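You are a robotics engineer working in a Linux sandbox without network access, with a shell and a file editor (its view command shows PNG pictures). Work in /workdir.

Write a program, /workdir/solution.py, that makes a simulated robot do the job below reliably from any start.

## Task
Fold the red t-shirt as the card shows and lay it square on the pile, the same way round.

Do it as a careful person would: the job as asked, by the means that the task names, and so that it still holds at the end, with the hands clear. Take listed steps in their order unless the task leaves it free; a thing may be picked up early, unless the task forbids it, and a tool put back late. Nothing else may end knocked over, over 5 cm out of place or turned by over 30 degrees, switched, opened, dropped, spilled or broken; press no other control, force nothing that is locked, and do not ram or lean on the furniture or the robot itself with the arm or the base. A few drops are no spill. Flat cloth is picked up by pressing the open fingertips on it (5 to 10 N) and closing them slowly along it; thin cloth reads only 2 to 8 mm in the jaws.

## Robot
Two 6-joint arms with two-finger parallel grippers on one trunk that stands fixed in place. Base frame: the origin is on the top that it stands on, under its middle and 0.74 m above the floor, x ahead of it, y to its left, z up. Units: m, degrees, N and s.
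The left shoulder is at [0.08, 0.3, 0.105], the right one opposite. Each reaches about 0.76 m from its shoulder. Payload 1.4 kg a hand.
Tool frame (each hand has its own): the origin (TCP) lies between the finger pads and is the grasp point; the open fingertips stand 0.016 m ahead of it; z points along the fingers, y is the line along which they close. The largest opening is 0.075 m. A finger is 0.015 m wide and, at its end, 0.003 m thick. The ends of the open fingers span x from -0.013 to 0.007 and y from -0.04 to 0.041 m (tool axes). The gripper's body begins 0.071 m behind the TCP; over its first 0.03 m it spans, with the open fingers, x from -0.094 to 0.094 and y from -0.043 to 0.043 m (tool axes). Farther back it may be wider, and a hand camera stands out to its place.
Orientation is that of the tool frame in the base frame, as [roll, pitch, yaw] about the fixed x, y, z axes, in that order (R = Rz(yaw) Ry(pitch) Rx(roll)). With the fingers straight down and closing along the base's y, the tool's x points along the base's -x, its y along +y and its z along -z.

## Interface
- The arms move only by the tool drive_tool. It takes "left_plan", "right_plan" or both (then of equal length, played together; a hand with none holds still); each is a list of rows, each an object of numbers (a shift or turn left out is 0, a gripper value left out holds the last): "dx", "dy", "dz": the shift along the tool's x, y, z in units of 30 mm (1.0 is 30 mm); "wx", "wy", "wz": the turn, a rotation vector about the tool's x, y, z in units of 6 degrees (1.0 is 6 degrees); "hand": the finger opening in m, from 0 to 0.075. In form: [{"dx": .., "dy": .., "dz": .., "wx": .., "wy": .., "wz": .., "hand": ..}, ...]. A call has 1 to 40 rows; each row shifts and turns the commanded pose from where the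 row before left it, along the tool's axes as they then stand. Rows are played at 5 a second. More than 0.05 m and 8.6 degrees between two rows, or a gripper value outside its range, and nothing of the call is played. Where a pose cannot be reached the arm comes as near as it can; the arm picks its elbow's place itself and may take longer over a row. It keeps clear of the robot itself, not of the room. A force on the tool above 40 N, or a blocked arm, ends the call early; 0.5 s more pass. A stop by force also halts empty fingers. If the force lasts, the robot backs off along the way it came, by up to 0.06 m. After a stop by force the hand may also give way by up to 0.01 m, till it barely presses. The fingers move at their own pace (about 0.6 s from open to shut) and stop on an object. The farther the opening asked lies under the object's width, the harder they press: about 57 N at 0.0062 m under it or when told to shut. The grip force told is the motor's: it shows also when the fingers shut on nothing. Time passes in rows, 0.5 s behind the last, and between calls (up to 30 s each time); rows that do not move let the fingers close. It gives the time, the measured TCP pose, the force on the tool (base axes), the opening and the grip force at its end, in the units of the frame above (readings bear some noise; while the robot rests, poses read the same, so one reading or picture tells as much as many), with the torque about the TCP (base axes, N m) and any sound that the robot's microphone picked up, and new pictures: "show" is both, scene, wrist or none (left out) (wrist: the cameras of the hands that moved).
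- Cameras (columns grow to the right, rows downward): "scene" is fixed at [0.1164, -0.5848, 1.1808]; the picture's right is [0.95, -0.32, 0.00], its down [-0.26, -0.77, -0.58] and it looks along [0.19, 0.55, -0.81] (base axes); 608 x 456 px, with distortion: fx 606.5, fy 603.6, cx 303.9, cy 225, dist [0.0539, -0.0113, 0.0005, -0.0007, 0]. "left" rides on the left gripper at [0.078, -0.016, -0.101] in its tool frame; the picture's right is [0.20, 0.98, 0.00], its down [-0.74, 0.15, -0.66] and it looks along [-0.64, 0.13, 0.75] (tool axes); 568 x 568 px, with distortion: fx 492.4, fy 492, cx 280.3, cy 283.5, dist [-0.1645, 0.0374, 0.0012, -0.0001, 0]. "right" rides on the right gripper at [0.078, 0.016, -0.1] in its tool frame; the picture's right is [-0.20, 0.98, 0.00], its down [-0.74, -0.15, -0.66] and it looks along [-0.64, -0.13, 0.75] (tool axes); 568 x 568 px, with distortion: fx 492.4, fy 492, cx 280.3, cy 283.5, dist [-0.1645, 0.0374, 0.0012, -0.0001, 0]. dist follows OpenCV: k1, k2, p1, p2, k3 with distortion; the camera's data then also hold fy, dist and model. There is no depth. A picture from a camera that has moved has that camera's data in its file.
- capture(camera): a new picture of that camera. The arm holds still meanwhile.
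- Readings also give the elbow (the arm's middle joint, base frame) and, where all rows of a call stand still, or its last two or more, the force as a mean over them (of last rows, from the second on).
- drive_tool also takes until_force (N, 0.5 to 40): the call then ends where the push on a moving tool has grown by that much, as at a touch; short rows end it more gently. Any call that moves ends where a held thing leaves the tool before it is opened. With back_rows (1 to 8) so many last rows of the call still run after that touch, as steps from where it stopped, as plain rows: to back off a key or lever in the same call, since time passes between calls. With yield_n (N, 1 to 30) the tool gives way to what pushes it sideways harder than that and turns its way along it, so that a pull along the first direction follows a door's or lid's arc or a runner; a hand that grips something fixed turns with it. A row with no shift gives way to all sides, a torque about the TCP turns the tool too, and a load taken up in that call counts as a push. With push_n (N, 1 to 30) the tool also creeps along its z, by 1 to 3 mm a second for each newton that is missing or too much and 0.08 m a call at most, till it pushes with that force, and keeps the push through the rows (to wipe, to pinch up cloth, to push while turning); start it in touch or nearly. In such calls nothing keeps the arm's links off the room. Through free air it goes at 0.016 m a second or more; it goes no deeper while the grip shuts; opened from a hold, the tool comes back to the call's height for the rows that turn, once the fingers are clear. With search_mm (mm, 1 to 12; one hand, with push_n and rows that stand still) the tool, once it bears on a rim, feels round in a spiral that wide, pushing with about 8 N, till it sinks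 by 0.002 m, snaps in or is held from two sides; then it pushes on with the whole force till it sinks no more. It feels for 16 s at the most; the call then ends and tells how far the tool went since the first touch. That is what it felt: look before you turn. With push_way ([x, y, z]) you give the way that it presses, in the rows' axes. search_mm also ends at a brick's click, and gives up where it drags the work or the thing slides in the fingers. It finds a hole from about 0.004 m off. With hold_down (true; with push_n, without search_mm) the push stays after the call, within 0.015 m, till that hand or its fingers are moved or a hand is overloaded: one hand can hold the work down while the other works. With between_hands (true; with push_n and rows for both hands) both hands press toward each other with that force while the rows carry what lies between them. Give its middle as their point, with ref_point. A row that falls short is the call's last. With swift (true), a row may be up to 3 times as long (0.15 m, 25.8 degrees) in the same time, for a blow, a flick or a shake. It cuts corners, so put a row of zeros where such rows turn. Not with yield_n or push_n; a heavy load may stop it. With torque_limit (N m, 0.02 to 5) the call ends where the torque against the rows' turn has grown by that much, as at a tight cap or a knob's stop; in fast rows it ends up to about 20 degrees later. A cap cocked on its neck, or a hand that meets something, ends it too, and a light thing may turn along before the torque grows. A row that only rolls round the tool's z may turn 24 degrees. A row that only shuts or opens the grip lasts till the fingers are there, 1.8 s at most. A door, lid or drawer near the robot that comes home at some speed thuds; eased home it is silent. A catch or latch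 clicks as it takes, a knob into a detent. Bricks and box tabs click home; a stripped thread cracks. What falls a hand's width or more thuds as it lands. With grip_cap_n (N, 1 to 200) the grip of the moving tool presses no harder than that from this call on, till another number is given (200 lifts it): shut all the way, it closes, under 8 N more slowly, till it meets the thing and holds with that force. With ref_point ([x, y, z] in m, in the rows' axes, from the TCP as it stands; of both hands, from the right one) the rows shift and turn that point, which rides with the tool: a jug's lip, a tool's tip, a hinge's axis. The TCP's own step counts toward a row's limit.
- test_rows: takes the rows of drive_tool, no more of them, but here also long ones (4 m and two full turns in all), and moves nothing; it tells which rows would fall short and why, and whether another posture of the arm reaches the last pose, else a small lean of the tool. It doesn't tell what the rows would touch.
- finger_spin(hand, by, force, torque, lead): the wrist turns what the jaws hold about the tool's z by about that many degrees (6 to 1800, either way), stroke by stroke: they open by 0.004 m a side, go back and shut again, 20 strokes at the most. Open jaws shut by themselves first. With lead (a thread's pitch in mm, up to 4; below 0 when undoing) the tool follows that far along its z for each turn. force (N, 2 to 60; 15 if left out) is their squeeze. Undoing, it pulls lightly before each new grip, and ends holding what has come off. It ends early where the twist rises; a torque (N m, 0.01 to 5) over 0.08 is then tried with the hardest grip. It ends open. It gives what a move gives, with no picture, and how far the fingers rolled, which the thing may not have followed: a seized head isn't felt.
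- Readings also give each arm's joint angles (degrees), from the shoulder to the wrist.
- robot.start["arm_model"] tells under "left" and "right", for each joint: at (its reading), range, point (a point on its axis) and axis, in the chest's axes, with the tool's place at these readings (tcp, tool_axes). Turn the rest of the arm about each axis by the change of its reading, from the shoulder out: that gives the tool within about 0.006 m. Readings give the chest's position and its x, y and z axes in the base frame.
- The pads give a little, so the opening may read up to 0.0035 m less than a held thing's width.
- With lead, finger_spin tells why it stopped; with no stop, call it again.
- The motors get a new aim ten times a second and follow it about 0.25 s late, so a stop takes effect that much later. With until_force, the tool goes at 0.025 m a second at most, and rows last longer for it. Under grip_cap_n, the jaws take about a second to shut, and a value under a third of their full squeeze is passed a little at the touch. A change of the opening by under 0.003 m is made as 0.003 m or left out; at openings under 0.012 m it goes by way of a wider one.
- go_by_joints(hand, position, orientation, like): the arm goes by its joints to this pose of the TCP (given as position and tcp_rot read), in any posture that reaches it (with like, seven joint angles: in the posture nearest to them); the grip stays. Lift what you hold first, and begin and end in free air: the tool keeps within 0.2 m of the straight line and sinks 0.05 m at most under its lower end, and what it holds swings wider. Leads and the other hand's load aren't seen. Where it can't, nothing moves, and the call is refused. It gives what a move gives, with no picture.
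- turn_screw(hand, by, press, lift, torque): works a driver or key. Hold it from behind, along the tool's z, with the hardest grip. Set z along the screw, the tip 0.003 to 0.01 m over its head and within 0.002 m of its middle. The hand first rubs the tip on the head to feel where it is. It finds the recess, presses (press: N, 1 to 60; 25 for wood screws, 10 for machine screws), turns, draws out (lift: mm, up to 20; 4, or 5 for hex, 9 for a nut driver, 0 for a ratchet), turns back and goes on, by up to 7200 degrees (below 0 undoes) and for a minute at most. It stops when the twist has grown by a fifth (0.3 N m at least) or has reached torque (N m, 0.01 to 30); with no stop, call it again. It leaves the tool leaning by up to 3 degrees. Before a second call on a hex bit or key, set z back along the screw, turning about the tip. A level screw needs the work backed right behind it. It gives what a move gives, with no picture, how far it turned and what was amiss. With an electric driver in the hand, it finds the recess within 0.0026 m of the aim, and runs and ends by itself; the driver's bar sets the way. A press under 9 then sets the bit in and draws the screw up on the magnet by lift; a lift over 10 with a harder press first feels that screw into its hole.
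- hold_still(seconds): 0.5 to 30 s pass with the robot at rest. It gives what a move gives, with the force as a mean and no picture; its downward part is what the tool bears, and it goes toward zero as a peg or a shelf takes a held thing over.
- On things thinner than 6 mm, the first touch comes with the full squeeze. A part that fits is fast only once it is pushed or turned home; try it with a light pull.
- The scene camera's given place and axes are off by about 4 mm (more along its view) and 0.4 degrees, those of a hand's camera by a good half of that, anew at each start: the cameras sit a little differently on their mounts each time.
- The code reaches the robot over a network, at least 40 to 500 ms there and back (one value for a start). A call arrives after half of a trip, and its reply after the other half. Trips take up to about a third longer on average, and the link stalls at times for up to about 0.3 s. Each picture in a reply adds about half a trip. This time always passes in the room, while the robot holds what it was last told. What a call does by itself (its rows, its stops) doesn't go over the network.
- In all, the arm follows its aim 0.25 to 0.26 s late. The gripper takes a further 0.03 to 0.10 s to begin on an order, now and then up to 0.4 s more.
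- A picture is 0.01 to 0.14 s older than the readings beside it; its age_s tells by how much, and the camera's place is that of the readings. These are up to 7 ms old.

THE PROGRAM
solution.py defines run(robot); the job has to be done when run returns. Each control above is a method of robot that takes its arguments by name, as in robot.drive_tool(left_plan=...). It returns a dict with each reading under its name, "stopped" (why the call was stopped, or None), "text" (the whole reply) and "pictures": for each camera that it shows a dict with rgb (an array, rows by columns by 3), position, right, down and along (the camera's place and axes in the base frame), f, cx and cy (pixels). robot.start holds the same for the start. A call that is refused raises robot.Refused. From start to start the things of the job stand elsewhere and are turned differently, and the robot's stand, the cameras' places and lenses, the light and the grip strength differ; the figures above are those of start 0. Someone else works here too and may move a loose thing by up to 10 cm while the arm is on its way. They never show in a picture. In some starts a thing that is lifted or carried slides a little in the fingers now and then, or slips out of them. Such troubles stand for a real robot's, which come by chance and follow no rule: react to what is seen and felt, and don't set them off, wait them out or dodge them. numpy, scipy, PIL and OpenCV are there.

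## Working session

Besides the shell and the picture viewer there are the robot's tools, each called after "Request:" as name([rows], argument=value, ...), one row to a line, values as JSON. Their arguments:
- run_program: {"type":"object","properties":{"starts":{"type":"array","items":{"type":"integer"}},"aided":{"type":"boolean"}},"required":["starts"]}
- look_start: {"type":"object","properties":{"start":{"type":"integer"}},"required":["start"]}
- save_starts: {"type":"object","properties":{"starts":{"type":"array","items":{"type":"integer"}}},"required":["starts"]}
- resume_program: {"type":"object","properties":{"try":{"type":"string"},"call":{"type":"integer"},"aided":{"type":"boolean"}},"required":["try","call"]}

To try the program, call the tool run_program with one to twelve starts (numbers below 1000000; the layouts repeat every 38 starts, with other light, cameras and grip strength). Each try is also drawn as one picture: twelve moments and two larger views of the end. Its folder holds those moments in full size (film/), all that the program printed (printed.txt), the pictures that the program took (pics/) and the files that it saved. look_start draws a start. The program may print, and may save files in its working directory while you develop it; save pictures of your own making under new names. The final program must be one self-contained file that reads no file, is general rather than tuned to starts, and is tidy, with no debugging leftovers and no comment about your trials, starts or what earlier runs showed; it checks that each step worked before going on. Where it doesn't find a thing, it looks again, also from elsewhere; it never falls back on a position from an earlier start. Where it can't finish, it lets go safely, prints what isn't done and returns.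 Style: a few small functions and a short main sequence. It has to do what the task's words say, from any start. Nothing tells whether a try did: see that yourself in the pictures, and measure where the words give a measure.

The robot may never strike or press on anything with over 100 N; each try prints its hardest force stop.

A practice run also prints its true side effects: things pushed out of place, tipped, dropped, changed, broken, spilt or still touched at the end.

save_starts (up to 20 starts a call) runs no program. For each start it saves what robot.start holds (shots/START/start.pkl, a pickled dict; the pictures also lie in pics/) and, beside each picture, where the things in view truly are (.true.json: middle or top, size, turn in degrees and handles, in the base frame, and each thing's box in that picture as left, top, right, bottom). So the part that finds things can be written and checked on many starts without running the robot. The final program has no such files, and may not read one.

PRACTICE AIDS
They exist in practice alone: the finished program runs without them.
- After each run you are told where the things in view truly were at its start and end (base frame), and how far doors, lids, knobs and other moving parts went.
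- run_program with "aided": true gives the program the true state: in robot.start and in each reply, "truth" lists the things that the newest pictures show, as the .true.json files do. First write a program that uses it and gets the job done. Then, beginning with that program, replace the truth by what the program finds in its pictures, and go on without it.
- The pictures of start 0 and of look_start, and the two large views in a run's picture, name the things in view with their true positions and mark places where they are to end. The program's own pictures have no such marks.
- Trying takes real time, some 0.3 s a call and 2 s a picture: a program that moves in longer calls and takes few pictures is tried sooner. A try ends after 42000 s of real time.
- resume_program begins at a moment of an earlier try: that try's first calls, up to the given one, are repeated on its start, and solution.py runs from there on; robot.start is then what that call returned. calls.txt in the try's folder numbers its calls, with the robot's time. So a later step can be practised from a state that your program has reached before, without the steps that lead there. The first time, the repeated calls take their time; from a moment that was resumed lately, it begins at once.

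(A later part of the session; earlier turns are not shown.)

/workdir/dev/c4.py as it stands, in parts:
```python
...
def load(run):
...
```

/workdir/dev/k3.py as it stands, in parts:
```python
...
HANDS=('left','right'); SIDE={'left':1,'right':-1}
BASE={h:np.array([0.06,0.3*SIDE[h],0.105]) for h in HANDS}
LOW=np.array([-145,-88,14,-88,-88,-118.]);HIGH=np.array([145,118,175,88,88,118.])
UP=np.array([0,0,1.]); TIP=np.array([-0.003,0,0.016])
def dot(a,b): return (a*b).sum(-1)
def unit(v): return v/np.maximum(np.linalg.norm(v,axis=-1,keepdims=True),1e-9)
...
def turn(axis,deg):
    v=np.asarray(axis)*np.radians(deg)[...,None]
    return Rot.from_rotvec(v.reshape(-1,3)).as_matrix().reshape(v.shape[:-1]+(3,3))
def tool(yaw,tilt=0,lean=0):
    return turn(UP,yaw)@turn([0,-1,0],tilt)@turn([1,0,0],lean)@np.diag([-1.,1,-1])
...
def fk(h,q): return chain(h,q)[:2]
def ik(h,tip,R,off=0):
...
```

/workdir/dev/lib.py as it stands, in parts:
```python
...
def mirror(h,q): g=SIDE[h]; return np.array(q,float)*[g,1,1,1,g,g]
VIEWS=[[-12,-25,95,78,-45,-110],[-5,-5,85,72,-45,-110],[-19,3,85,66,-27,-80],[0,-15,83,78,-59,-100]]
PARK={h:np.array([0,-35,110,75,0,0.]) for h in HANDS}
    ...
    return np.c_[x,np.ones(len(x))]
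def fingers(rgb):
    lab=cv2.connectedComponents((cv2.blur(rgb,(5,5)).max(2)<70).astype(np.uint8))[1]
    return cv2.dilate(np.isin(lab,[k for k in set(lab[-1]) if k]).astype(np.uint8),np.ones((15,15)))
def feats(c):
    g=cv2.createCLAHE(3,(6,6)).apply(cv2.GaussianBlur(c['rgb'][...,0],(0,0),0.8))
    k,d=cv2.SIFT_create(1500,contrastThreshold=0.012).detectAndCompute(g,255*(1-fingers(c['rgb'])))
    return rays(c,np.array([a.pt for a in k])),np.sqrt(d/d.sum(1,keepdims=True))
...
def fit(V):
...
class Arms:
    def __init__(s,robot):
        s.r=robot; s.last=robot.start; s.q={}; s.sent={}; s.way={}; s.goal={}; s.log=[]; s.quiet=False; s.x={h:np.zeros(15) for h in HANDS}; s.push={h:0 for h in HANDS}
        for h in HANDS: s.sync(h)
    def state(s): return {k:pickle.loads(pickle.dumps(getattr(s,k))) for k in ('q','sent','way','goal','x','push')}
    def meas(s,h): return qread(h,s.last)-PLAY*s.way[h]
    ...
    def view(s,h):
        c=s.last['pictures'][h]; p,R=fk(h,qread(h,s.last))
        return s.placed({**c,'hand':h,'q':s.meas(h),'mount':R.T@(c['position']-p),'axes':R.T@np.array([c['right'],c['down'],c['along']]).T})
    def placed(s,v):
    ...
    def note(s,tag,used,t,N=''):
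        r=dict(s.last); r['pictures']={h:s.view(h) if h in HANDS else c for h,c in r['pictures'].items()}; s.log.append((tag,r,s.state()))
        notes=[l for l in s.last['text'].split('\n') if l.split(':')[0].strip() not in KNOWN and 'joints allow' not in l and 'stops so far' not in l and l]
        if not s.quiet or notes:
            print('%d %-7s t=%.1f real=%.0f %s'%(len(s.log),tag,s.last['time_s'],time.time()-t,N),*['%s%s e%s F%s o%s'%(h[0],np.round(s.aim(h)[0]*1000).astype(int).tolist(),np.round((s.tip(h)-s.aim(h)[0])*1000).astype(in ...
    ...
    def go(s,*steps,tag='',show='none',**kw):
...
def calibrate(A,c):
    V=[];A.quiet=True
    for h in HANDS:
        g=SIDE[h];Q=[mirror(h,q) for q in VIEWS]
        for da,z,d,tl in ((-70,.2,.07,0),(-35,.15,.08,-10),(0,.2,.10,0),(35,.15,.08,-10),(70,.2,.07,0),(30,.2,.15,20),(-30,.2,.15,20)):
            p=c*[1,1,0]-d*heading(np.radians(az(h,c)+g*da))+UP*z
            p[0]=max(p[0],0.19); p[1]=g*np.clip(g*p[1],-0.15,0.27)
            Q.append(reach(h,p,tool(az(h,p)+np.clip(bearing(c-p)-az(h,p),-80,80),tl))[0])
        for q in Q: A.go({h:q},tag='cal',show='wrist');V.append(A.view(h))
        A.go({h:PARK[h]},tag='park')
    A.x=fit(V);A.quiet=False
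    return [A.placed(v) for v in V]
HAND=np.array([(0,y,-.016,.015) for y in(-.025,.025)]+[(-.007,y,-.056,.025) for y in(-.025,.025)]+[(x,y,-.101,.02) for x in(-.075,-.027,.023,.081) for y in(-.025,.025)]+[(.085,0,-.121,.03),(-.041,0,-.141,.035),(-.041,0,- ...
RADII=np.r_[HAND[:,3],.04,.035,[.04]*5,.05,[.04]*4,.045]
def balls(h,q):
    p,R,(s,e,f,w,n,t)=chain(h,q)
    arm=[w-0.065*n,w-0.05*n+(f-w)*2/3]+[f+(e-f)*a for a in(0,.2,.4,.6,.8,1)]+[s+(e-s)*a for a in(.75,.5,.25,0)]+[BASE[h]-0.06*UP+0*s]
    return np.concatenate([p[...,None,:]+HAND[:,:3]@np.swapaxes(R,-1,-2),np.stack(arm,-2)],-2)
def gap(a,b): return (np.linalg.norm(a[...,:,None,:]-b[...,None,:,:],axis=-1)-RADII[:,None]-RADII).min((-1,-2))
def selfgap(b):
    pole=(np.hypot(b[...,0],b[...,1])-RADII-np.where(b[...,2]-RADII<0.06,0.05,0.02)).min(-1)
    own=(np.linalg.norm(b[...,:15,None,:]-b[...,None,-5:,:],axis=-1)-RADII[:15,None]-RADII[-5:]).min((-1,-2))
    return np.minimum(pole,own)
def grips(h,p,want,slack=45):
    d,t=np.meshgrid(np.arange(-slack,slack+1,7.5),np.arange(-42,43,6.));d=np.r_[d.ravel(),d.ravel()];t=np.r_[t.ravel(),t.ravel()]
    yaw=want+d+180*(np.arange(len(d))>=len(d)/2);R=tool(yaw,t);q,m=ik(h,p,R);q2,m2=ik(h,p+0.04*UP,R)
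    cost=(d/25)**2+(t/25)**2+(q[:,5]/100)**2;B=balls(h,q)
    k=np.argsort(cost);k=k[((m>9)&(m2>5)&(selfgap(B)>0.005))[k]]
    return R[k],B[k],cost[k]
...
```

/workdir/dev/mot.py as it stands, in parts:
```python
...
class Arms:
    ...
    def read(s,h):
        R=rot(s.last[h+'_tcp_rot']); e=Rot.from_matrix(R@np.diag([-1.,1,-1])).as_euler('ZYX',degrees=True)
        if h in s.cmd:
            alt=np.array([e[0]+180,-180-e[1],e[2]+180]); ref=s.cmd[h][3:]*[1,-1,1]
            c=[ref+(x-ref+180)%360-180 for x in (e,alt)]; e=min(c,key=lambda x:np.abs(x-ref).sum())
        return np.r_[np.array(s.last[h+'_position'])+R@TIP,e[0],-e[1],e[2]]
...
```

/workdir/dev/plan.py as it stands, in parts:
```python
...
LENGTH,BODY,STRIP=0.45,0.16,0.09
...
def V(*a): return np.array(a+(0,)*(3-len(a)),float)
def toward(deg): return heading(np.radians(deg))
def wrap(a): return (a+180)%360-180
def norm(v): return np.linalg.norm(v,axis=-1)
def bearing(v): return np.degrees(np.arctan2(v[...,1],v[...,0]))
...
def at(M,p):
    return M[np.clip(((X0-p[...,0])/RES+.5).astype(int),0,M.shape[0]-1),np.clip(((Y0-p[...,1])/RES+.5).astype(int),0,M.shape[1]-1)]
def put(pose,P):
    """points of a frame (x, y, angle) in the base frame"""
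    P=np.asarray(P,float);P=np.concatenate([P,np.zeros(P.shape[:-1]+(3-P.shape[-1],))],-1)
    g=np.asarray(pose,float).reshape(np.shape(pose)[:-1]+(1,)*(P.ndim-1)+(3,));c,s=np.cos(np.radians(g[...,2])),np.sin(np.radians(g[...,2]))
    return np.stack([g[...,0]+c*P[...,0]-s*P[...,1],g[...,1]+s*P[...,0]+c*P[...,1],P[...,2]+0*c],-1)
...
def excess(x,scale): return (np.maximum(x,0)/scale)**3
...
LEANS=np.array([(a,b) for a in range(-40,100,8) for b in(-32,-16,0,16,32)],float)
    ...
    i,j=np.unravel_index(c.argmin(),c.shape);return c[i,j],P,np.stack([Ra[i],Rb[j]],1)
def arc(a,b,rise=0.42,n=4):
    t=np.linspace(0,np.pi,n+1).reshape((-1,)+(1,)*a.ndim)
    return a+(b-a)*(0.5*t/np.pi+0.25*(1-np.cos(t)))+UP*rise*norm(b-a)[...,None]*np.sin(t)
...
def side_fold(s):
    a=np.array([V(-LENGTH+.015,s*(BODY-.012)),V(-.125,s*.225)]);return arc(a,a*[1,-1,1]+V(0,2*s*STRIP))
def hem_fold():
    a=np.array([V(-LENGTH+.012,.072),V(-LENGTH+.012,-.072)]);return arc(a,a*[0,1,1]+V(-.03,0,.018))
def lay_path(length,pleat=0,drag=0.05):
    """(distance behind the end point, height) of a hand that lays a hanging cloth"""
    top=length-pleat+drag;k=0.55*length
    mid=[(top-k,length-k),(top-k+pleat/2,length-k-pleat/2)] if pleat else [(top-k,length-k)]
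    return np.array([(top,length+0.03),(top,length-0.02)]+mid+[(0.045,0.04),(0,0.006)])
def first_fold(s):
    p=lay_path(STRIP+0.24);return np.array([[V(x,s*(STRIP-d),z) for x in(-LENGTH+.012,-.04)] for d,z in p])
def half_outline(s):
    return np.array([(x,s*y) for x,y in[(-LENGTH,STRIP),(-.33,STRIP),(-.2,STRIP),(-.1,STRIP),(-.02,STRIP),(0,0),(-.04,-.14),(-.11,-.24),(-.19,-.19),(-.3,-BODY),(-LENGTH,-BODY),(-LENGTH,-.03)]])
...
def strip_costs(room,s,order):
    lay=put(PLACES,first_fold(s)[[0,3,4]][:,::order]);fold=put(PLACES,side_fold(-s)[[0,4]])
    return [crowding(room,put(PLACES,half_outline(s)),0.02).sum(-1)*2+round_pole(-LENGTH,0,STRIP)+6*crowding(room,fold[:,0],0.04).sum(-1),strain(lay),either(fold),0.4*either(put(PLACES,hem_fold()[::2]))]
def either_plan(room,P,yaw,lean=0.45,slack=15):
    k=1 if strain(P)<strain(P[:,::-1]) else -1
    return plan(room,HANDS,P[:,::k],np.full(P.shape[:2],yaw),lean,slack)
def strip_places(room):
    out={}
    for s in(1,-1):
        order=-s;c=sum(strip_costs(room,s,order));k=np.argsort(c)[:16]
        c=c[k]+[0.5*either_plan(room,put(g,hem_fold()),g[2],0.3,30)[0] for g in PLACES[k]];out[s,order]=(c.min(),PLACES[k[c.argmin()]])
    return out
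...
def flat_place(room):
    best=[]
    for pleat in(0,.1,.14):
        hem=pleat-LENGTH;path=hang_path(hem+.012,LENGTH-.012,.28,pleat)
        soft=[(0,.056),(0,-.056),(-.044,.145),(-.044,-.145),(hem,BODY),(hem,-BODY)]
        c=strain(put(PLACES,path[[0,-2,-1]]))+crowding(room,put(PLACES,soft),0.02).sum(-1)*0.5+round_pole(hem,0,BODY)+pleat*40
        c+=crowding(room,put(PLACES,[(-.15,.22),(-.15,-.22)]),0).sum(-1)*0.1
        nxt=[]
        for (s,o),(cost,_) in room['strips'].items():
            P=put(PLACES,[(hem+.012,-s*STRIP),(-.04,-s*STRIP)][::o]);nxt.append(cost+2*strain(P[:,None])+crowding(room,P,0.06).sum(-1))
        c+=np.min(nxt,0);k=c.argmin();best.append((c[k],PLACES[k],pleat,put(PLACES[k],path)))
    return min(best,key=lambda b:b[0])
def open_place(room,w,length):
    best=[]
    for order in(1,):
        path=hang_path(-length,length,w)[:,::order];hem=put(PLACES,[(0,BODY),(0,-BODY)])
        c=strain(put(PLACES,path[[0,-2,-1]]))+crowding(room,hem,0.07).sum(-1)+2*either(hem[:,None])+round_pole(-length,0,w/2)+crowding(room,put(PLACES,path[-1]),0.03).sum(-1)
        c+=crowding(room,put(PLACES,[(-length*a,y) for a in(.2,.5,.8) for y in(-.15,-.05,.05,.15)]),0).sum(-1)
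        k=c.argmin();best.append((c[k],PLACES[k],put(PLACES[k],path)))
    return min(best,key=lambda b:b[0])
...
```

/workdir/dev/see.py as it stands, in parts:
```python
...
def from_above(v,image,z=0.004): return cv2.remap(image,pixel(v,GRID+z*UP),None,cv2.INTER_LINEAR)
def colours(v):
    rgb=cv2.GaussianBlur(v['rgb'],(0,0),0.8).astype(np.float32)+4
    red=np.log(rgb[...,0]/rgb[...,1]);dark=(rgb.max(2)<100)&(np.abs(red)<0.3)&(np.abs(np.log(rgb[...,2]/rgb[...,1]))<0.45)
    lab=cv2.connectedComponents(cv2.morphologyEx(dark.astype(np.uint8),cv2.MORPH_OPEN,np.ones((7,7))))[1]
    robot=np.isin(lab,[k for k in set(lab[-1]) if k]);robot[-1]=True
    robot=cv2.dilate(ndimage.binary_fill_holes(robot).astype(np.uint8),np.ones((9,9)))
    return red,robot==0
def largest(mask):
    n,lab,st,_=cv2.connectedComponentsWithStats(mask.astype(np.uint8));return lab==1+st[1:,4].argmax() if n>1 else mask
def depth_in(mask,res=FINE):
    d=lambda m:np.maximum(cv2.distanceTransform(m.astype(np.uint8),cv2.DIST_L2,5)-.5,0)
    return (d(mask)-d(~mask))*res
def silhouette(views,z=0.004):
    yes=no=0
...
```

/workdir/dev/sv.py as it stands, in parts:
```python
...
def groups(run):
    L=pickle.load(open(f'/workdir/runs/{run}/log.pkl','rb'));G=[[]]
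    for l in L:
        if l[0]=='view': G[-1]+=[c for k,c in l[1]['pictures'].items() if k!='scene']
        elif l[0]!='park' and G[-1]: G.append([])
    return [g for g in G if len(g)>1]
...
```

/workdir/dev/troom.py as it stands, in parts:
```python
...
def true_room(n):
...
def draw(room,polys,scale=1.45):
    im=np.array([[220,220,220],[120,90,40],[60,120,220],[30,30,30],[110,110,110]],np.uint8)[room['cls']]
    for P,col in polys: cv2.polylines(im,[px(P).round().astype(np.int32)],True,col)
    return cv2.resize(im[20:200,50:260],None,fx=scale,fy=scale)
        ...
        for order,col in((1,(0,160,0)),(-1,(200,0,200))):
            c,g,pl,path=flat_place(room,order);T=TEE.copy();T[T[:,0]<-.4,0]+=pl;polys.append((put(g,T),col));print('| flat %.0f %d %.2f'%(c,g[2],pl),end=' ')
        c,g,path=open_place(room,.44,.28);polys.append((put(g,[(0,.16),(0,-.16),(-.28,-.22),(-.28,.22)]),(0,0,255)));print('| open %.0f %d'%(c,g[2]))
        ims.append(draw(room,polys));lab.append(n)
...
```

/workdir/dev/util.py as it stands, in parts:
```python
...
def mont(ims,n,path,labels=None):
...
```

```bash
cd /workdir/dev; cat > pr.py <<'E'
from lib import *
import glob,re,collections
np.set_printoptions(precision=3,suppress=True,linewidth=170)
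D=sum([pickle.load(open(f,'rb')) for f in glob.glob('/workdir/runs/013_*/probe.pkl')],[])
one=[(list(Q)[0],list(Q.values())[0],t) for Q,t in D if len(Q)==1];two=[(Q,t) for Q,t in D if len(Q)==2]
if __name__=='__main__':
  for h in HANDS:
    X=[(selfgap(balls(h,q)),'meet' in t,'short' in t) for k,q,t in one if k==h];X=np.array(X,float)
    print(h,[(round(a*1000),int(((X[:,0]>=a)&(X[:,0]<a+.01)).sum()),int(X[(X[:,0]>=a)&(X[:,0]<a+.01),1].sum())) for a in np.arange(-.03,.07,.01)],X[:,2].sum()-X[:,1].sum())
  X=np.array([(gap(*[balls(h,Q[h]) for h in HANDS]),'other arm' in t) for Q,t in two],float)
  print([(round(a*1000),int(((X[:,0]>=a)&(X[:,0]<a+.01)).sum()),int(X[(X[:,0]>=a)&(X[:,0]<a+.01),1].sum())) for a in np.arange(-.03,.03,.01)])
  k=0
  for h,q,t in one:
    B=balls(h,q)
    if 'meet' in t and selfgap(B)>0.03 and k<25:
        k+=1;p,R=fk(h,q);pole=(np.hypot(B[:,0],B[:,1])-RADII-np.where(B[:,2]-RADII<0.06,0.05,0.02));own=np.linalg.norm(B[:15,None]-B[None,-5:],axis=-1)-RADII[:15,None]-RADII[-5:]
        print(h[0],q.round(0),p,'pole %.3f(%d) own %.3f%s'%(pole.min(),pole.argmin(),own.min(),tuple(map(int,np.unravel_index(own.argmin(),own.shape)))),re.findall('short by [0-9.]*',t)[0])
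E
python3 pr.py
```

```text
left [(-30, 111, 96), (-20, 138, 98), (-10, 156, 74), (0, 170, 46), (10, 206, 25), (20, 209, 14), (30, 259, 20), (40, 284, 12), (50, 241, 0), (60, 226, 0)] 0.0
right [(-30, 122, 112), (-20, 136, 92), (-10, 141, 58), (0, 182, 51), (10, 209, 23), (20, 220, 13), (30, 219, 14), (40, 273, 12), (50, 266, 2), (60, 232, 0)] 0.0
[(-30, 499, 410), (-20, 374, 272), (-10, 338, 194), (0, 301, 99), (10, 257, 65), (20, 231, 27)]
r [121. -23. 145.  56. -12. -72.] [ 0.048 -0.133  0.023] pole 0.045(2) own 0.055(7, 3) short by 0.025
r [ 89. -26. 142.  66.  -8.  85.] [ 0.048 -0.159  0.032] pole 0.048(15) own 0.035(2, 3) short by 0.052
r [133.  -1. 121.  75. -22. -58.] [ 0.012 -0.103  0.082] pole 0.034(10) own 0.100(3, 3) short by 0.093
r [115. -29. 146.  57.  -1. -77.] [ 0.034 -0.141  0.024] pole 0.051(2) own 0.049(7, 3) short by 0.065
r [ 88. -34. 161.  16.   1. -32.] [ 0.088 -0.069  0.001] pole 0.045(1) own 0.046(12, 4) short by 0.082
r [115. -13. 143.  58. -32.  82.] [ 0.056 -0.145  0.003] pole 0.033(15) own 0.049(8, 3) short by 0.036
r [113. -27. 145.  57.   4. -74.] [ 0.027 -0.147  0.019] pole 0.044(15) own 0.048(3, 3) short by 0.079
r [ 76.  -0. 135.  61.   8.  36.] [ 0.047 -0.156  0.006] pole 0.054(3) own 0.033(10, 3) short by 0.014
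r [104. -38. 154.  51. -24. -62.] [ 0.131 -0.145  0.034] pole 0.063(15) own 0.034(7, 3) short by 0.009
r [ 86. -27. 149.  56.   1. -85.] [ 0.107 -0.16   0.002] pole 0.059(15) own 0.038(7, 3) short by 0.026
r [114. -22. 136.  66.  -1. -57.] [ 0.034 -0.15   0.051] pole 0.032(15) own 0.047(3, 3) short by 0.038
r [ 72. -39. 156.  49.   0. -86.] [ 0.146 -0.164  0.002] pole 0.113(15) own 0.031(7, 3) short by 0.015
l [-70. -29. 144.  59.  -9. -66.] [0.047 0.142 0.036] pole 0.063(0) own 0.045(3, 3) short by 0.038
l [-78. -19. 135.  69. -13.  84.] [0.092 0.152 0.041] pole 0.069(15) own 0.048(2, 3) short by 0.005
l [-75. -22. 137.  67.  -5. -53.] [0.049 0.156 0.048] pole 0.074(0) own 0.039(3, 3) short by 0.037
l [-65. -53. 162.  40. -12.  63.] [0.134 0.138 0.007] pole 0.124(5) own 0.031(8, 3) short by 0.021
l [-89. -26. 139.  67. -15.  86.] [0.055 0.149 0.041] pole 0.044(15) own 0.042(2, 3) short by 0.044
l [-124.   16.  119.   83.   12.   41.] [0.039 0.155 0.052] pole 0.035(3) own 0.061(10, 1) short by 0.065
l [-68.  -7. 131.  73. -17. -39.] [0.036 0.153 0.059] pole 0.067(0) own 0.046(11, 2) short by 0.016
l [-80. -44. 156.  40.  -2. -60.] [0.053 0.112 0.02 ] pole 0.042(0) own 0.040(9, 3) short by 0.022
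r [ 83. -48. 162.  34. -10.  70.] [ 0.079 -0.102  0.01 ] pole 0.048(1) own 0.040(14, 3) short by 0.023
r [ 89. -27. 140.  66.  -0.  77.] [ 0.022 -0.156  0.043] pole 0.045(15) own 0.039(2, 3) short by 0.062
r [112. -36. 146.  64. -27. 102.] [ 0.046 -0.141  0.041] pole 0.061(1) own 0.039(6, 3) short by 0.04
r [ 68. -27. 143.  63.  -1.  83.] [ 0.078 -0.152  0.029] pole 0.068(11) own 0.041(2, 3) short by 0.028
r [ 60. -14. 145.  55.  12.  63.] [ 0.067 -0.144  0.004] pole 0.074(3) own 0.054(8, 3) short by 0.027
```

```bash
cd /workdir/dev; cat > pr2.py <<'E'
from pr import *
from plan import V
def path(h,p0,R0,q):
    p,R=fk(h,q);w=Rot.from_matrix(R@R0.T).as_rotvec(degrees=True);f=np.linspace(.4,1,5)
    return ik(h,p0+(p-p0)*f[:,None],turn(w,f)@R0)
def mir(h,B): return B*[1,SIDE[h],1]
S={h:(V(.22,.17*SIDE[h],.1),tool(az(h,V(.22,.17*SIDE[h])))) for h in HANDS}
B1=[];y1=[]
for h,q,t in one:
    Q,m=path(h,*S[h],q)
    if m.min()>0: B1.append(mir(h,balls(h,Q)));y1.append('meet' in t)
B1=np.array(B1);y1=np.array(y1);print(B1.shape,y1.mean())
B2=[];y2=[]
for Q,t in two:
    X=[path(h,V(.28,.14*SIDE[h],.12),tool(0),Q[h]) for h in HANDS]
    if min(x[1].min() for x in X)>0 and 'body' not in t: B2.append([balls(h,x[0]) for h,x in zip(HANDS,X)]);y2.append('other arm' in t)
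B2=np.array(B2);y2=np.array(y2);print(B2.shape,y2.mean())
N=lambda v:np.linalg.norm(v,axis=-1)
pole=np.hypot(B1[...,0],B1[...,1]).min(1);low=np.hypot(np.hypot(B1[...,0],B1[...,1]),B1[...,2]-0.02).min(1)
own=N(B1[:,:,:15,None]-B1[:,:,None,-5:]).min(1);plate=N(B1[:,:,:15]-np.stack([.06+0*B1[:,:,:15,0],np.clip(B1[:,:,:15,1],.23,.37),0*B1[:,:,:15,0]],-1)).min(1)
D2=N(B2[:,0,:,:,None]-B2[:,1,:,None]).min(1)
def gaps(x):
    r=RADII+x[:28];a=np.c_[pole-r-.02-x[28],low-r-.05-x[29],(own-r[:15,None]-r[-5:]).reshape(len(own),-1),plate-r[:15]-.03-x[30]];return a.min(1),(D2-r[:,None]-r).reshape(len(D2),-1).min(1)
def loss(x):
    a,b=gaps(x);g=np.r_[a,b]/.005;y=np.r_[y1,y2];return np.where(y,2*np.logaddexp(0,g),np.logaddexp(0,-g)).sum()+((x/.008)**2).sum()*3
x=np.zeros(31);best=loss(x)
for st in(.008,.008,.004,.004,.002):
    for i in range(31):
        for s in(st,-st):
            z=x.copy();z[i]+=s;l=loss(z)
            if l<best: best,x=l,z
print(best,loss(0*x),(RADII+x[:28]).round(3),x[28:])
for xx in(0*x,x):
  for g,y in zip(gaps(xx),(y1,y2)): print([(round(a*1000),int(((g>=a)&(g<a+.005)).sum()),int(y[(g>=a)&(g<a+.005)].sum())) for a in np.arange(-.015,.04,.005)])
E
time python3 pr2.py
```

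```text
(4000, 5, 28, 3) 0.1905
(1991, 2, 5, 28, 3) 0.532898041185334
2265.2012249581685 3510.7083464856705 [0.021 0.019 0.027 0.027 0.016 0.016 0.02  0.022 0.012 0.006 0.    0.    0.012 0.031 0.037 0.04  0.031 0.052 0.042 0.036 0.04  0.042 0.058 0.04  0.04  0.042 0.056 0.045] [-0.008  0.016  0.026]
[(-15, 156, 89), (-10, 143, 64), (-5, 164, 57), (0, 166, 56), (5, 211, 45), (10, 227, 30), (15, 220, 17), (20, 250, 21), (25, 311, 5), (30, 358, 13), (35, 439, 4)]
[(-15, 146, 86), (-10, 142, 78), (-5, 138, 50), (0, 154, 32), (5, 108, 17), (10, 103, 11), (15, 95, 5), (20, 76, 1), (25, 75, 1), (30, 0, 0), (35, 0, 0)]
[(-15, 144, 112), (-10, 155, 91), (-5, 169, 69), (0, 188, 71), (5, 199, 39), (10, 218, 16), (15, 232, 4), (20, 211, 3), (25, 256, 2), (30, 286, 0), (35, 243, 0)]
[(-15, 156, 126), (-10, 166, 101), (-5, 158, 63), (0, 143, 39), (5, 152, 15), (10, 108, 12), (15, 105, 8), (20, 87, 2), (25, 59, 1), (30, 38, 0), (35, 23, 0)]
real	0m5.590s
user	0m5.013s
sys	0m0.775s
```

```bash
cd /workdir/dev; python3 - <<'E'
from util import *
from see import *
ims=[];lab=[]
for s in(16,18,13,11,26,7):
    L=pickle.load(open(f'/workdir/runs/012_start{s}/log.pkl','rb'))
    for h in HANDS:
        Vs=[l[1]['pictures'][h]['rgb'] for l in L if l[0]=='cal' and h in l[1]['pictures']]
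        b=np.percentile([cv2.blur(v,(5,5)).max(2) for v in Vs],75,axis=0);dark=b<0.6*np.median(b[:280])
        m=cv2.dilate(largest(dark).astype(np.uint8),np.ones((13,13)))
        v=[l[1]['pictures'][h] for l in L if l[0]=='view' and h in l[1]['pictures']][3 if s!=7 else 1];im=v['rgb'].copy()
        cv2.drawContours(im,cv2.findContours(m,cv2.RETR_LIST,cv2.CHAIN_APPROX_NONE)[0],-1,(255,255,0),2)
        cv2.drawContours(im,cv2.findContours((~colours(v)[1]).astype(np.uint8),cv2.RETR_LIST,cv2.CHAIN_APPROX_NONE)[0],-1,(0,255,255),2)
        ims.append(cv2.resize(im,(284,284),interpolation=cv2.INTER_AREA));lab.append(f'{s}{h[0]} {np.median(b[:280]):.0f} {np.median(b[dark]):.0f}')
mont(ims,4,'/workdir/tmp/t.png',lab)
E
```

```text
(no output)
```

View /workdir/tmp/t.png

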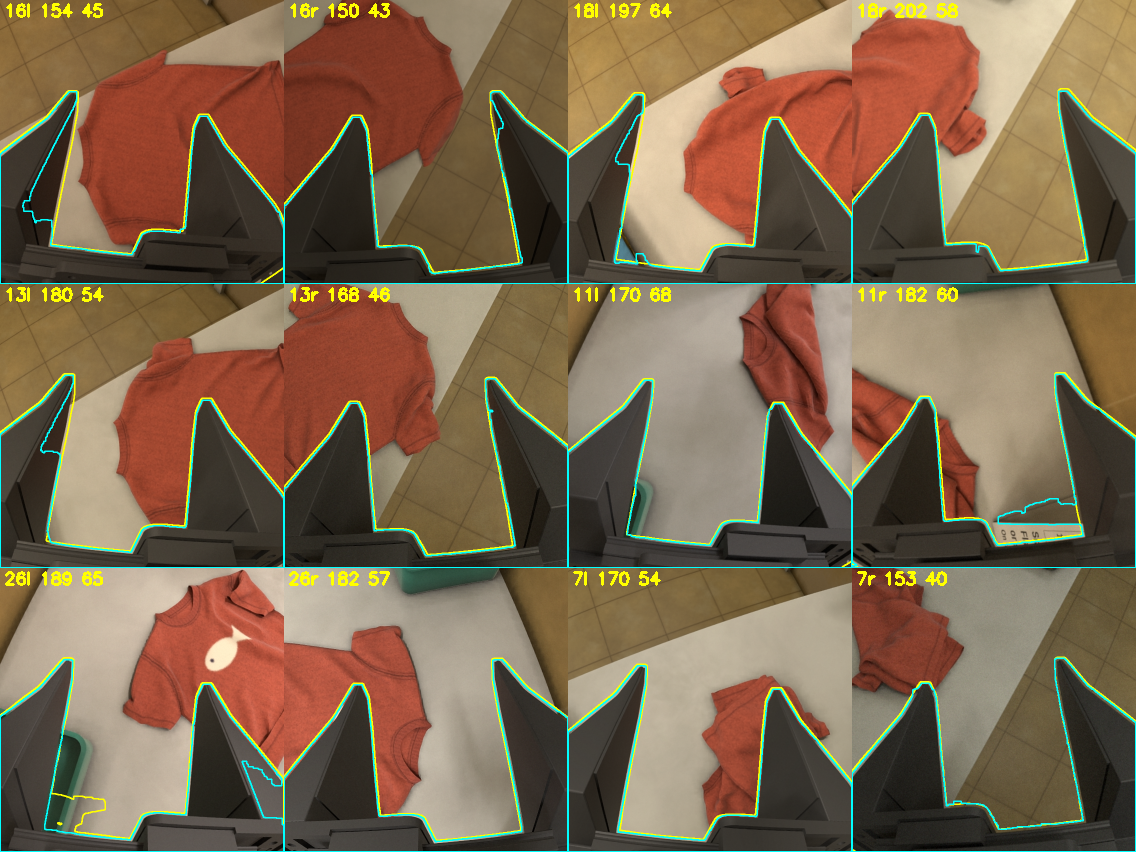

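```bash
cd /workdir/dev; mkdir -p old1; cp *.py old1/; python3 - <<'E'
import re
s=open('k3.py').read();s=s.replace('LOW=np.array([-145,-88,14','LOW=np.array([-145,-42,14');open('k3.py','w').write(s)
s=open('lib.py').read()
s=s.replace("RADII=np.r_[HAND[:,3],.04,.035,[.04]*5,.05,[.04]*4,.045]","RADII=np.array([.02,.02,.027,.027]+[.02]*4+[.016]*4+[.025,.033,.037,.04,.035,.05,.042,.04,.04,.042,.056,.04,.04,.042,.055,.045])")
a=s.index('def selfgap');b=s.index('def grips')
s=s[:a]+'''def selfgap(b):
    x,y,z=b[...,0],np.abs(b[...,1]),b[...,2];hand=(...,slice(15))
    pole=(np.minimum(np.hypot(x,y)-0.016,np.sqrt(x*x+y*y+(z-0.02)**2)-0.066)-RADII).min(-1)
    plate=(np.sqrt((x-0.06)**2+(y-np.clip(y,0.23,0.37))**2+z*z)-0.056-RADII)[hand].min(-1)
    own=(np.linalg.norm(b[...,:15,None,:]-b[...,None,-5:,:],axis=-1)-RADII[:15,None]-RADII[-5:]).min((-1,-2))
    return np.minimum(np.minimum(pole,plate),own)
'''+s[b:]
s=s.replace("def gap(a,b): return (np.linalg.norm(a[...,:,None,:]-b[...,None,:,:],axis=-1)-RADII[:,None]-RADII).min((-1,-2))",
"""def gap(a,b):
    a,b=a[...,:22,:],b[...,:22,:];d=dot(a,a)[...,None]+dot(b,b)[...,None,:]-2*a@np.swapaxes(b,-1,-2)
    return (np.sqrt(np.abs(d))-RADII[:22,None]-RADII[:22]).min((-1,-2))""".replace('22','26'))
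s=s.replace("VIEWS=[[-12,-25,95,78,-45,-110],[-5,-5,85,72,-45,-110],[-19,3,85,66,-27,-80],[0,-15,83,78,-59,-100]]",
"VIEWS=[[22,-15,88,76,-45,-110],[-5,-5,85,72,-45,-110],[-12,-25,95,78,-45,-110],[-19,3,85,66,-27,-80],[0,-15,83,78,-59,-100]]")
s=s.replace("'hand':h,'q':s.meas(h),","'hand':h,'free':s.free.get(h),'q':s.meas(h),").replace("s.log=[]; s.quiet","s.log=[]; s.free={}; s.quiet").replace("'goal','x','push')}","'goal','x','push')}|{'free':s.free}")
a=s.index('def fingers');b=s.index('def feats')
s=s[:a]+'''def largest(mask):
    n,lab,st,_=cv2.connectedComponentsWithStats(mask.astype(np.uint8));return lab==1+st[1:,4].argmax() if n>1 else mask
def unhidden(views):
    b=np.percentile([cv2.blur(v['rgb'],(5,5)).max(2) for v in views],85,axis=0)
    return cv2.dilate(np.maximum.accumulate(largest(b<0.6*np.median(b[:280])),0).astype(np.uint8),np.ones((13,13)))==0
'''+s[b:]
s=s.replace("255*(1-fingers(c['rgb']))","255*c['free'].astype(np.uint8)")
s=s.replace("        A.go({h:PARK[h]},tag='park')\n    A.x=fit(V)","        A.go({h:PARK[h]},tag='park');A.free[h]=unhidden(V[-len(Q):])\n    V=[{**v,'free':A.free[v['hand']]} for v in V];A.x=fit(V)")
s=s.replace("'joints allow' not in l and","'joints allow' not in l and 'so far' not in l and")
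open('lib.py','w').write(s)
s=open('see.py').read()
a=s.index('def colours');b=s.index('def depth_in')
s=s[:a]+'''def colours(v):
    rgb=cv2.GaussianBlur(v['rgb'],(0,0),0.8).astype(np.float32)+4
    return np.log(rgb[...,0]/rgb[...,1]),v['free']
'''+s[b:]
open('see.py','w').write(s)
s=open('sv.py').read()
s=s.replace("G=[[]]\n    for l in L:","G=[[]]\n    F={h:unhidden([l[1]['pictures'][h] for l in L if l[0]=='cal' and h in l[1]['pictures']]) for h in HANDS} if any(l[0]=='cal' for l in L) else L[0][2]['free']\n    for l in L:").replace("[c for k,c in l[1]['pictures'].items() if k!='scene']","[{**c,'free':F[k]} for k,c in l[1]['pictures'].items() if k!='scene']")
open('sv.py','w').write(s)
s=open('plan.py').read()
a=s.index('LEANS=');b=s.index('def arc')
s=s[:a]+'''LEANS=np.array([(a,b) for a in range(-40,100,8) for b in(-36,-24,-12,0,12,24,36)],float)
def postures(room,h,P,yaw,wish,slack,scoop):
    off=np.arange(-slack,slack+1,15.);spin=np.r_[off,off+180][:,None];a=np.unwrap(bearing(P-BASE[h]),period=360)
    rel=np.unwrap(yaw,period=360)-a;rel=wrap(rel[1]+spin)+rel-rel[1];held=np.clip(rel,-105,105)
    tilt=toward(a-90)[:,None]*LEANS[:,:1]+toward(a)[:,None]*LEANS[:,1:]
    R=turn(tilt,1)@tool(a+held)[:,:,None]
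    R[:,1]=turn(np.cross(-UP,scoop),1)@tool(yaw[1]+spin,np.linspace(-44,44,len(LEANS)))
    q,m=ik(h,P[:,None],R);B=balls(h,q).astype(np.float32);body=B[...,4:21,:]
    over=(body[...,2]-RADII[4:21]-at(room['height'],body)).min(-1);care=np.where(P[:,2]<0.1,4,0.5)+8*(np.arange(len(P))==1)
    c=(1-dot(R[...,2],wish[:,None]))*care[:,None]+excess(12-m,5)+excess(0.03-selfgap(B),0.012)+np.minimum(excess(0.02-over,0.01),20)
    c+=((rel-held)**2*care/4000+(np.r_[off,off][:,None]/30)**2/len(P))[...,None]
    return R,B,c,q[...,5]
def smoothest(R,B,c,roll):
    z=R[...,2];total,back=c[:,0],[]
    for k in range(1,c.shape[1]):
        t=total[:,None]+20*(1-z[:,k]@np.swapaxes(z[:,k-1],1,2))**1.5+100*(np.abs(roll[:,k,:,None]-roll[:,k-1,None])>120);back.append(t.argmin(-1));total=t.min(-1)+c[:,k]
    s,l=np.unravel_index(total.argmin(),total.shape);L=[l]
    for b in back[::-1]: L.insert(0,b[s,L[0]])
    k=(s,np.arange(len(L)),L);return R[k],B[k],k
def plan(room,hands,P,yaw,lean=0.45,slack=15,scoop=np.zeros(3)):
    """P: K x hands x 3, yaw: K x hands (direction of tool x)"""
    way=unit((P[-1]-P[-2])*[1,1,0]);P=np.r_[[P[0]+0.08*UP],P,[P[-1]+0.012*way+0.02*UP,P[-1]+0.012*way+0.1*UP]];yaw=np.r_[yaw[:1],yaw,yaw[-1:],yaw[-1:]]
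    wish=-UP+0*P;wish[-4:-1]-=lean*way;wish[:2]+=unit(scoop)*np.tan(np.radians(norm(scoop)))
    if len(hands)==2:
        d=(P[:,::-1]-P)*[1,1,0];wish=wish+unit(d)*np.clip((0.24-norm(d))*3.5,0,0.45)[...,None]
    O=[postures(room,h,P[:,i],yaw[:,i],unit(wish[:,i]),slack,scoop) for i,h in enumerate(hands)];S=[smoothest(*o) for o in O];clash=lambda a,b:excess(0.03-gap(a,b),0.012)
    if len(hands)==2:
        for i in(0,1,0):
            if clash(S[0][1],S[1][1]).sum()>0.1: R,B,c,roll=O[i];S[i]=smoothest(R,B,c+clash(B,S[1-i][1][:,None]),roll)
    c=sum(o[2][s[2]] for o,s in zip(O,S))+(clash(S[0][1],S[1][1]) if len(hands)==2 else 0)
    return c,P,np.stack([s[0] for s in S],1)
'''+s[b:]
s=s.replace("0.5*either_plan(room,put(g,hem_fold()),g[2],0.3,30)[0] for g","0.3*either_plan(room,put(g,hem_fold()),g[2]+90,0.3,15)[0].sum() for g")
s=s.replace("def arc(a,b,rise=0.42,n=4):","def arc(a,b,rise=0.42,n=6):").replace("side_fold(-s)[[0,4]]","side_fold(-s)[[0,-1]]").replace("hem_fold()[::2]","hem_fold()[::3]")
a=s.index('def lay_path');b=s.index('def half_outline')
s=s[:a]+'''def lay_path(length,pleat=0,drag=0.05):
    """(distance behind the end point, height) of a hand that lays a hanging cloth"""
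    top=length-pleat+drag;low=0.1+pleat/2
    mid=[(low,length-(top-low)*0.9),(low-0.02,0.06)] if pleat else [(top-0.55*length,0.45*length)]
    return np.array([(top,length+0.06),(top,length-0.015),(top/2+mid[0][0]/2,length/2+mid[0][1]/2-0.005)]+mid+[(0.04,0.03),(0,0.007)])
def first_fold(s):
    p=lay_path(STRIP+0.24)-[(0,0.03)]*(np.arange(6)==0)[:,None];return np.array([[V(x,s*(STRIP-d),z) for x in(-LENGTH+.015,-.036)] for d,z in p])
'''+s[b:]
s=s.replace("first_fold(s)[[0,3,4]]","first_fold(s)[[0,-2,-1]]").replace("for pleat in(0,.1,.14):","for pleat in(.08,.13):").replace("+pleat*40","+pleat*20")
open('plan.py','w').write(s)
E
cat > tp.py <<'E'
from troom import *
from util import mont
ims=[];lab=[]
for n in [28,6,31,10,0,5,16,33,18,11,26,34]:
    room=true_room(n);polys=[];t=time.time();print(n,end=' ');room['strips']=strip_places(room)
    print(*['%s:%.0f'%(g.round(2),c) for c,g in room['strips'].values()],end=' ')
    (s,o),(c,g)=min(room['strips'].items(),key=lambda x:x[1][0]);polys.append((put(g,half_outline(s)),(255,0,0)))
    print(either_plan(room,put(g,hem_fold()),g[2]+90,0.3,15)[0].round(0).astype(int),end=' ')
    c,g,pl,path=flat_place(room);T=TEE.copy();T[T[:,0]<-.4,0]+=pl;polys.append((put(g,T),(0,160,0)));print('| flat %.0f %d %.2f'%(c,g[2],pl),end=' ')
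    c,g,path=open_place(room,.44,.28);polys.append((put(g,[(0,.16),(0,-.16),(-.28,-.22),(-.28,.22)]),(0,0,255)));print('| open %.0f %d'%(c,g[2]))
    ims.append(draw(room,polys,1.35));lab.append(n)
print(time.time()-t);mont(ims,4,'/workdir/tmp/t.png',lab)
E
python3 tp.py
```

```text
28 [ 0.34  0.23 60.  ]:1595 [ 1.600e-01 -1.000e-02 -1.275e+02]:2203 [   4  235    3    0    0    1    1   13 1815 3128] | flat 1600 22 0.13 | open 10 -30
6 [ 0.34  0.23 60.  ]:1586 [  0.36  -0.19 -60.  ]:208 [  2  53   1   0   0   0   0   4 117 376] | flat 214 -15 0.13 | open 8 37
31 [ 0.34  0.23 60.  ]:1587 [  0.36  -0.19 -60.  ]:208 [  2  53   1   0   0   0   0   4 117 376] | flat 214 -15 0.13 | open 6 0
10 [ 0.34  0.23 60.  ]:1583 [  0.36  -0.19 -60.  ]:204 [  2  53   1   0   0   0   0   4 117 376] | flat 208 -15 0.13 | open 7 37
0 [ 0.32  0.27 67.5 ]:14210 [  0.36  -0.19 -60.  ]:208 [  2  53   1   0   0   0   0   4 117 376] | flat 214 -15 0.13 | open 8 37
5 [ 0.32  0.33 67.5 ]:25710 [ 1.000e-01  0.000e+00 -1.425e+02]:1027 [   1 1260    1    0    0    0    0    9  469 1426] | flat 1041 0 0.13 | open 14 15
16 [ 0.4   0.27 60.  ]:13201 [   0.15   -0.13 -112.5 ]:1754 [   2 2024    1    0    0    0    1   16 1345 2373] | flat 1759 -15 0.13 | open 3 -22
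33 [ 0.37  0.36 60.  ]:28658 [ 2.2e-01 -3.0e-02 -9.0e+01]:4110 [  31 8749   45    1    0    0    0    4 1723 2989] | flat 4126 0 0.13 | open 8 7
18 [ 0.32  0.26 67.5 ]:12509 [   0.15   -0.13 -112.5 ]:1750 [   2 2024    1    0    0    0    1   16 1345 2373] | flat 1754 -15 0.13 | open 3 -15
11 [  0.22   0.2  105.  ]:2003 [  0.36  -0.25 -67.5 ]:43 [ 0  2  0  0  0  0  0  3 49 76] | flat 46 -22 0.08 | open 0 15
26 [  0.25   0.2  105.  ]:767 [  0.36  -0.25 -67.5 ]:37 [ 0  2  0  0  0  0  0  3 29 76] | flat 40 -22 0.08 | open 0 15
34 [  0.22   0.2  105.  ]:2003 [  0.36  -0.25 -67.5 ]:37 [ 0  2  0  0  0  0  0  3 29 76] | flat 40 -22 0.08 | open 0 -15
7.517338275909424/workdir/dev/plan.py:47: RuntimeWarning: invalid value encountered in power
  t=total[:,None]+20*(1-z[:,k]@np.swapaxes(z[:,k-1],1,2))**1.5+100*(np.abs(roll[:,k,:,None]-roll[:,k-1,None])>120);back.append(t.argmin(-1));total=t.min(-1)+c[:,k]
```

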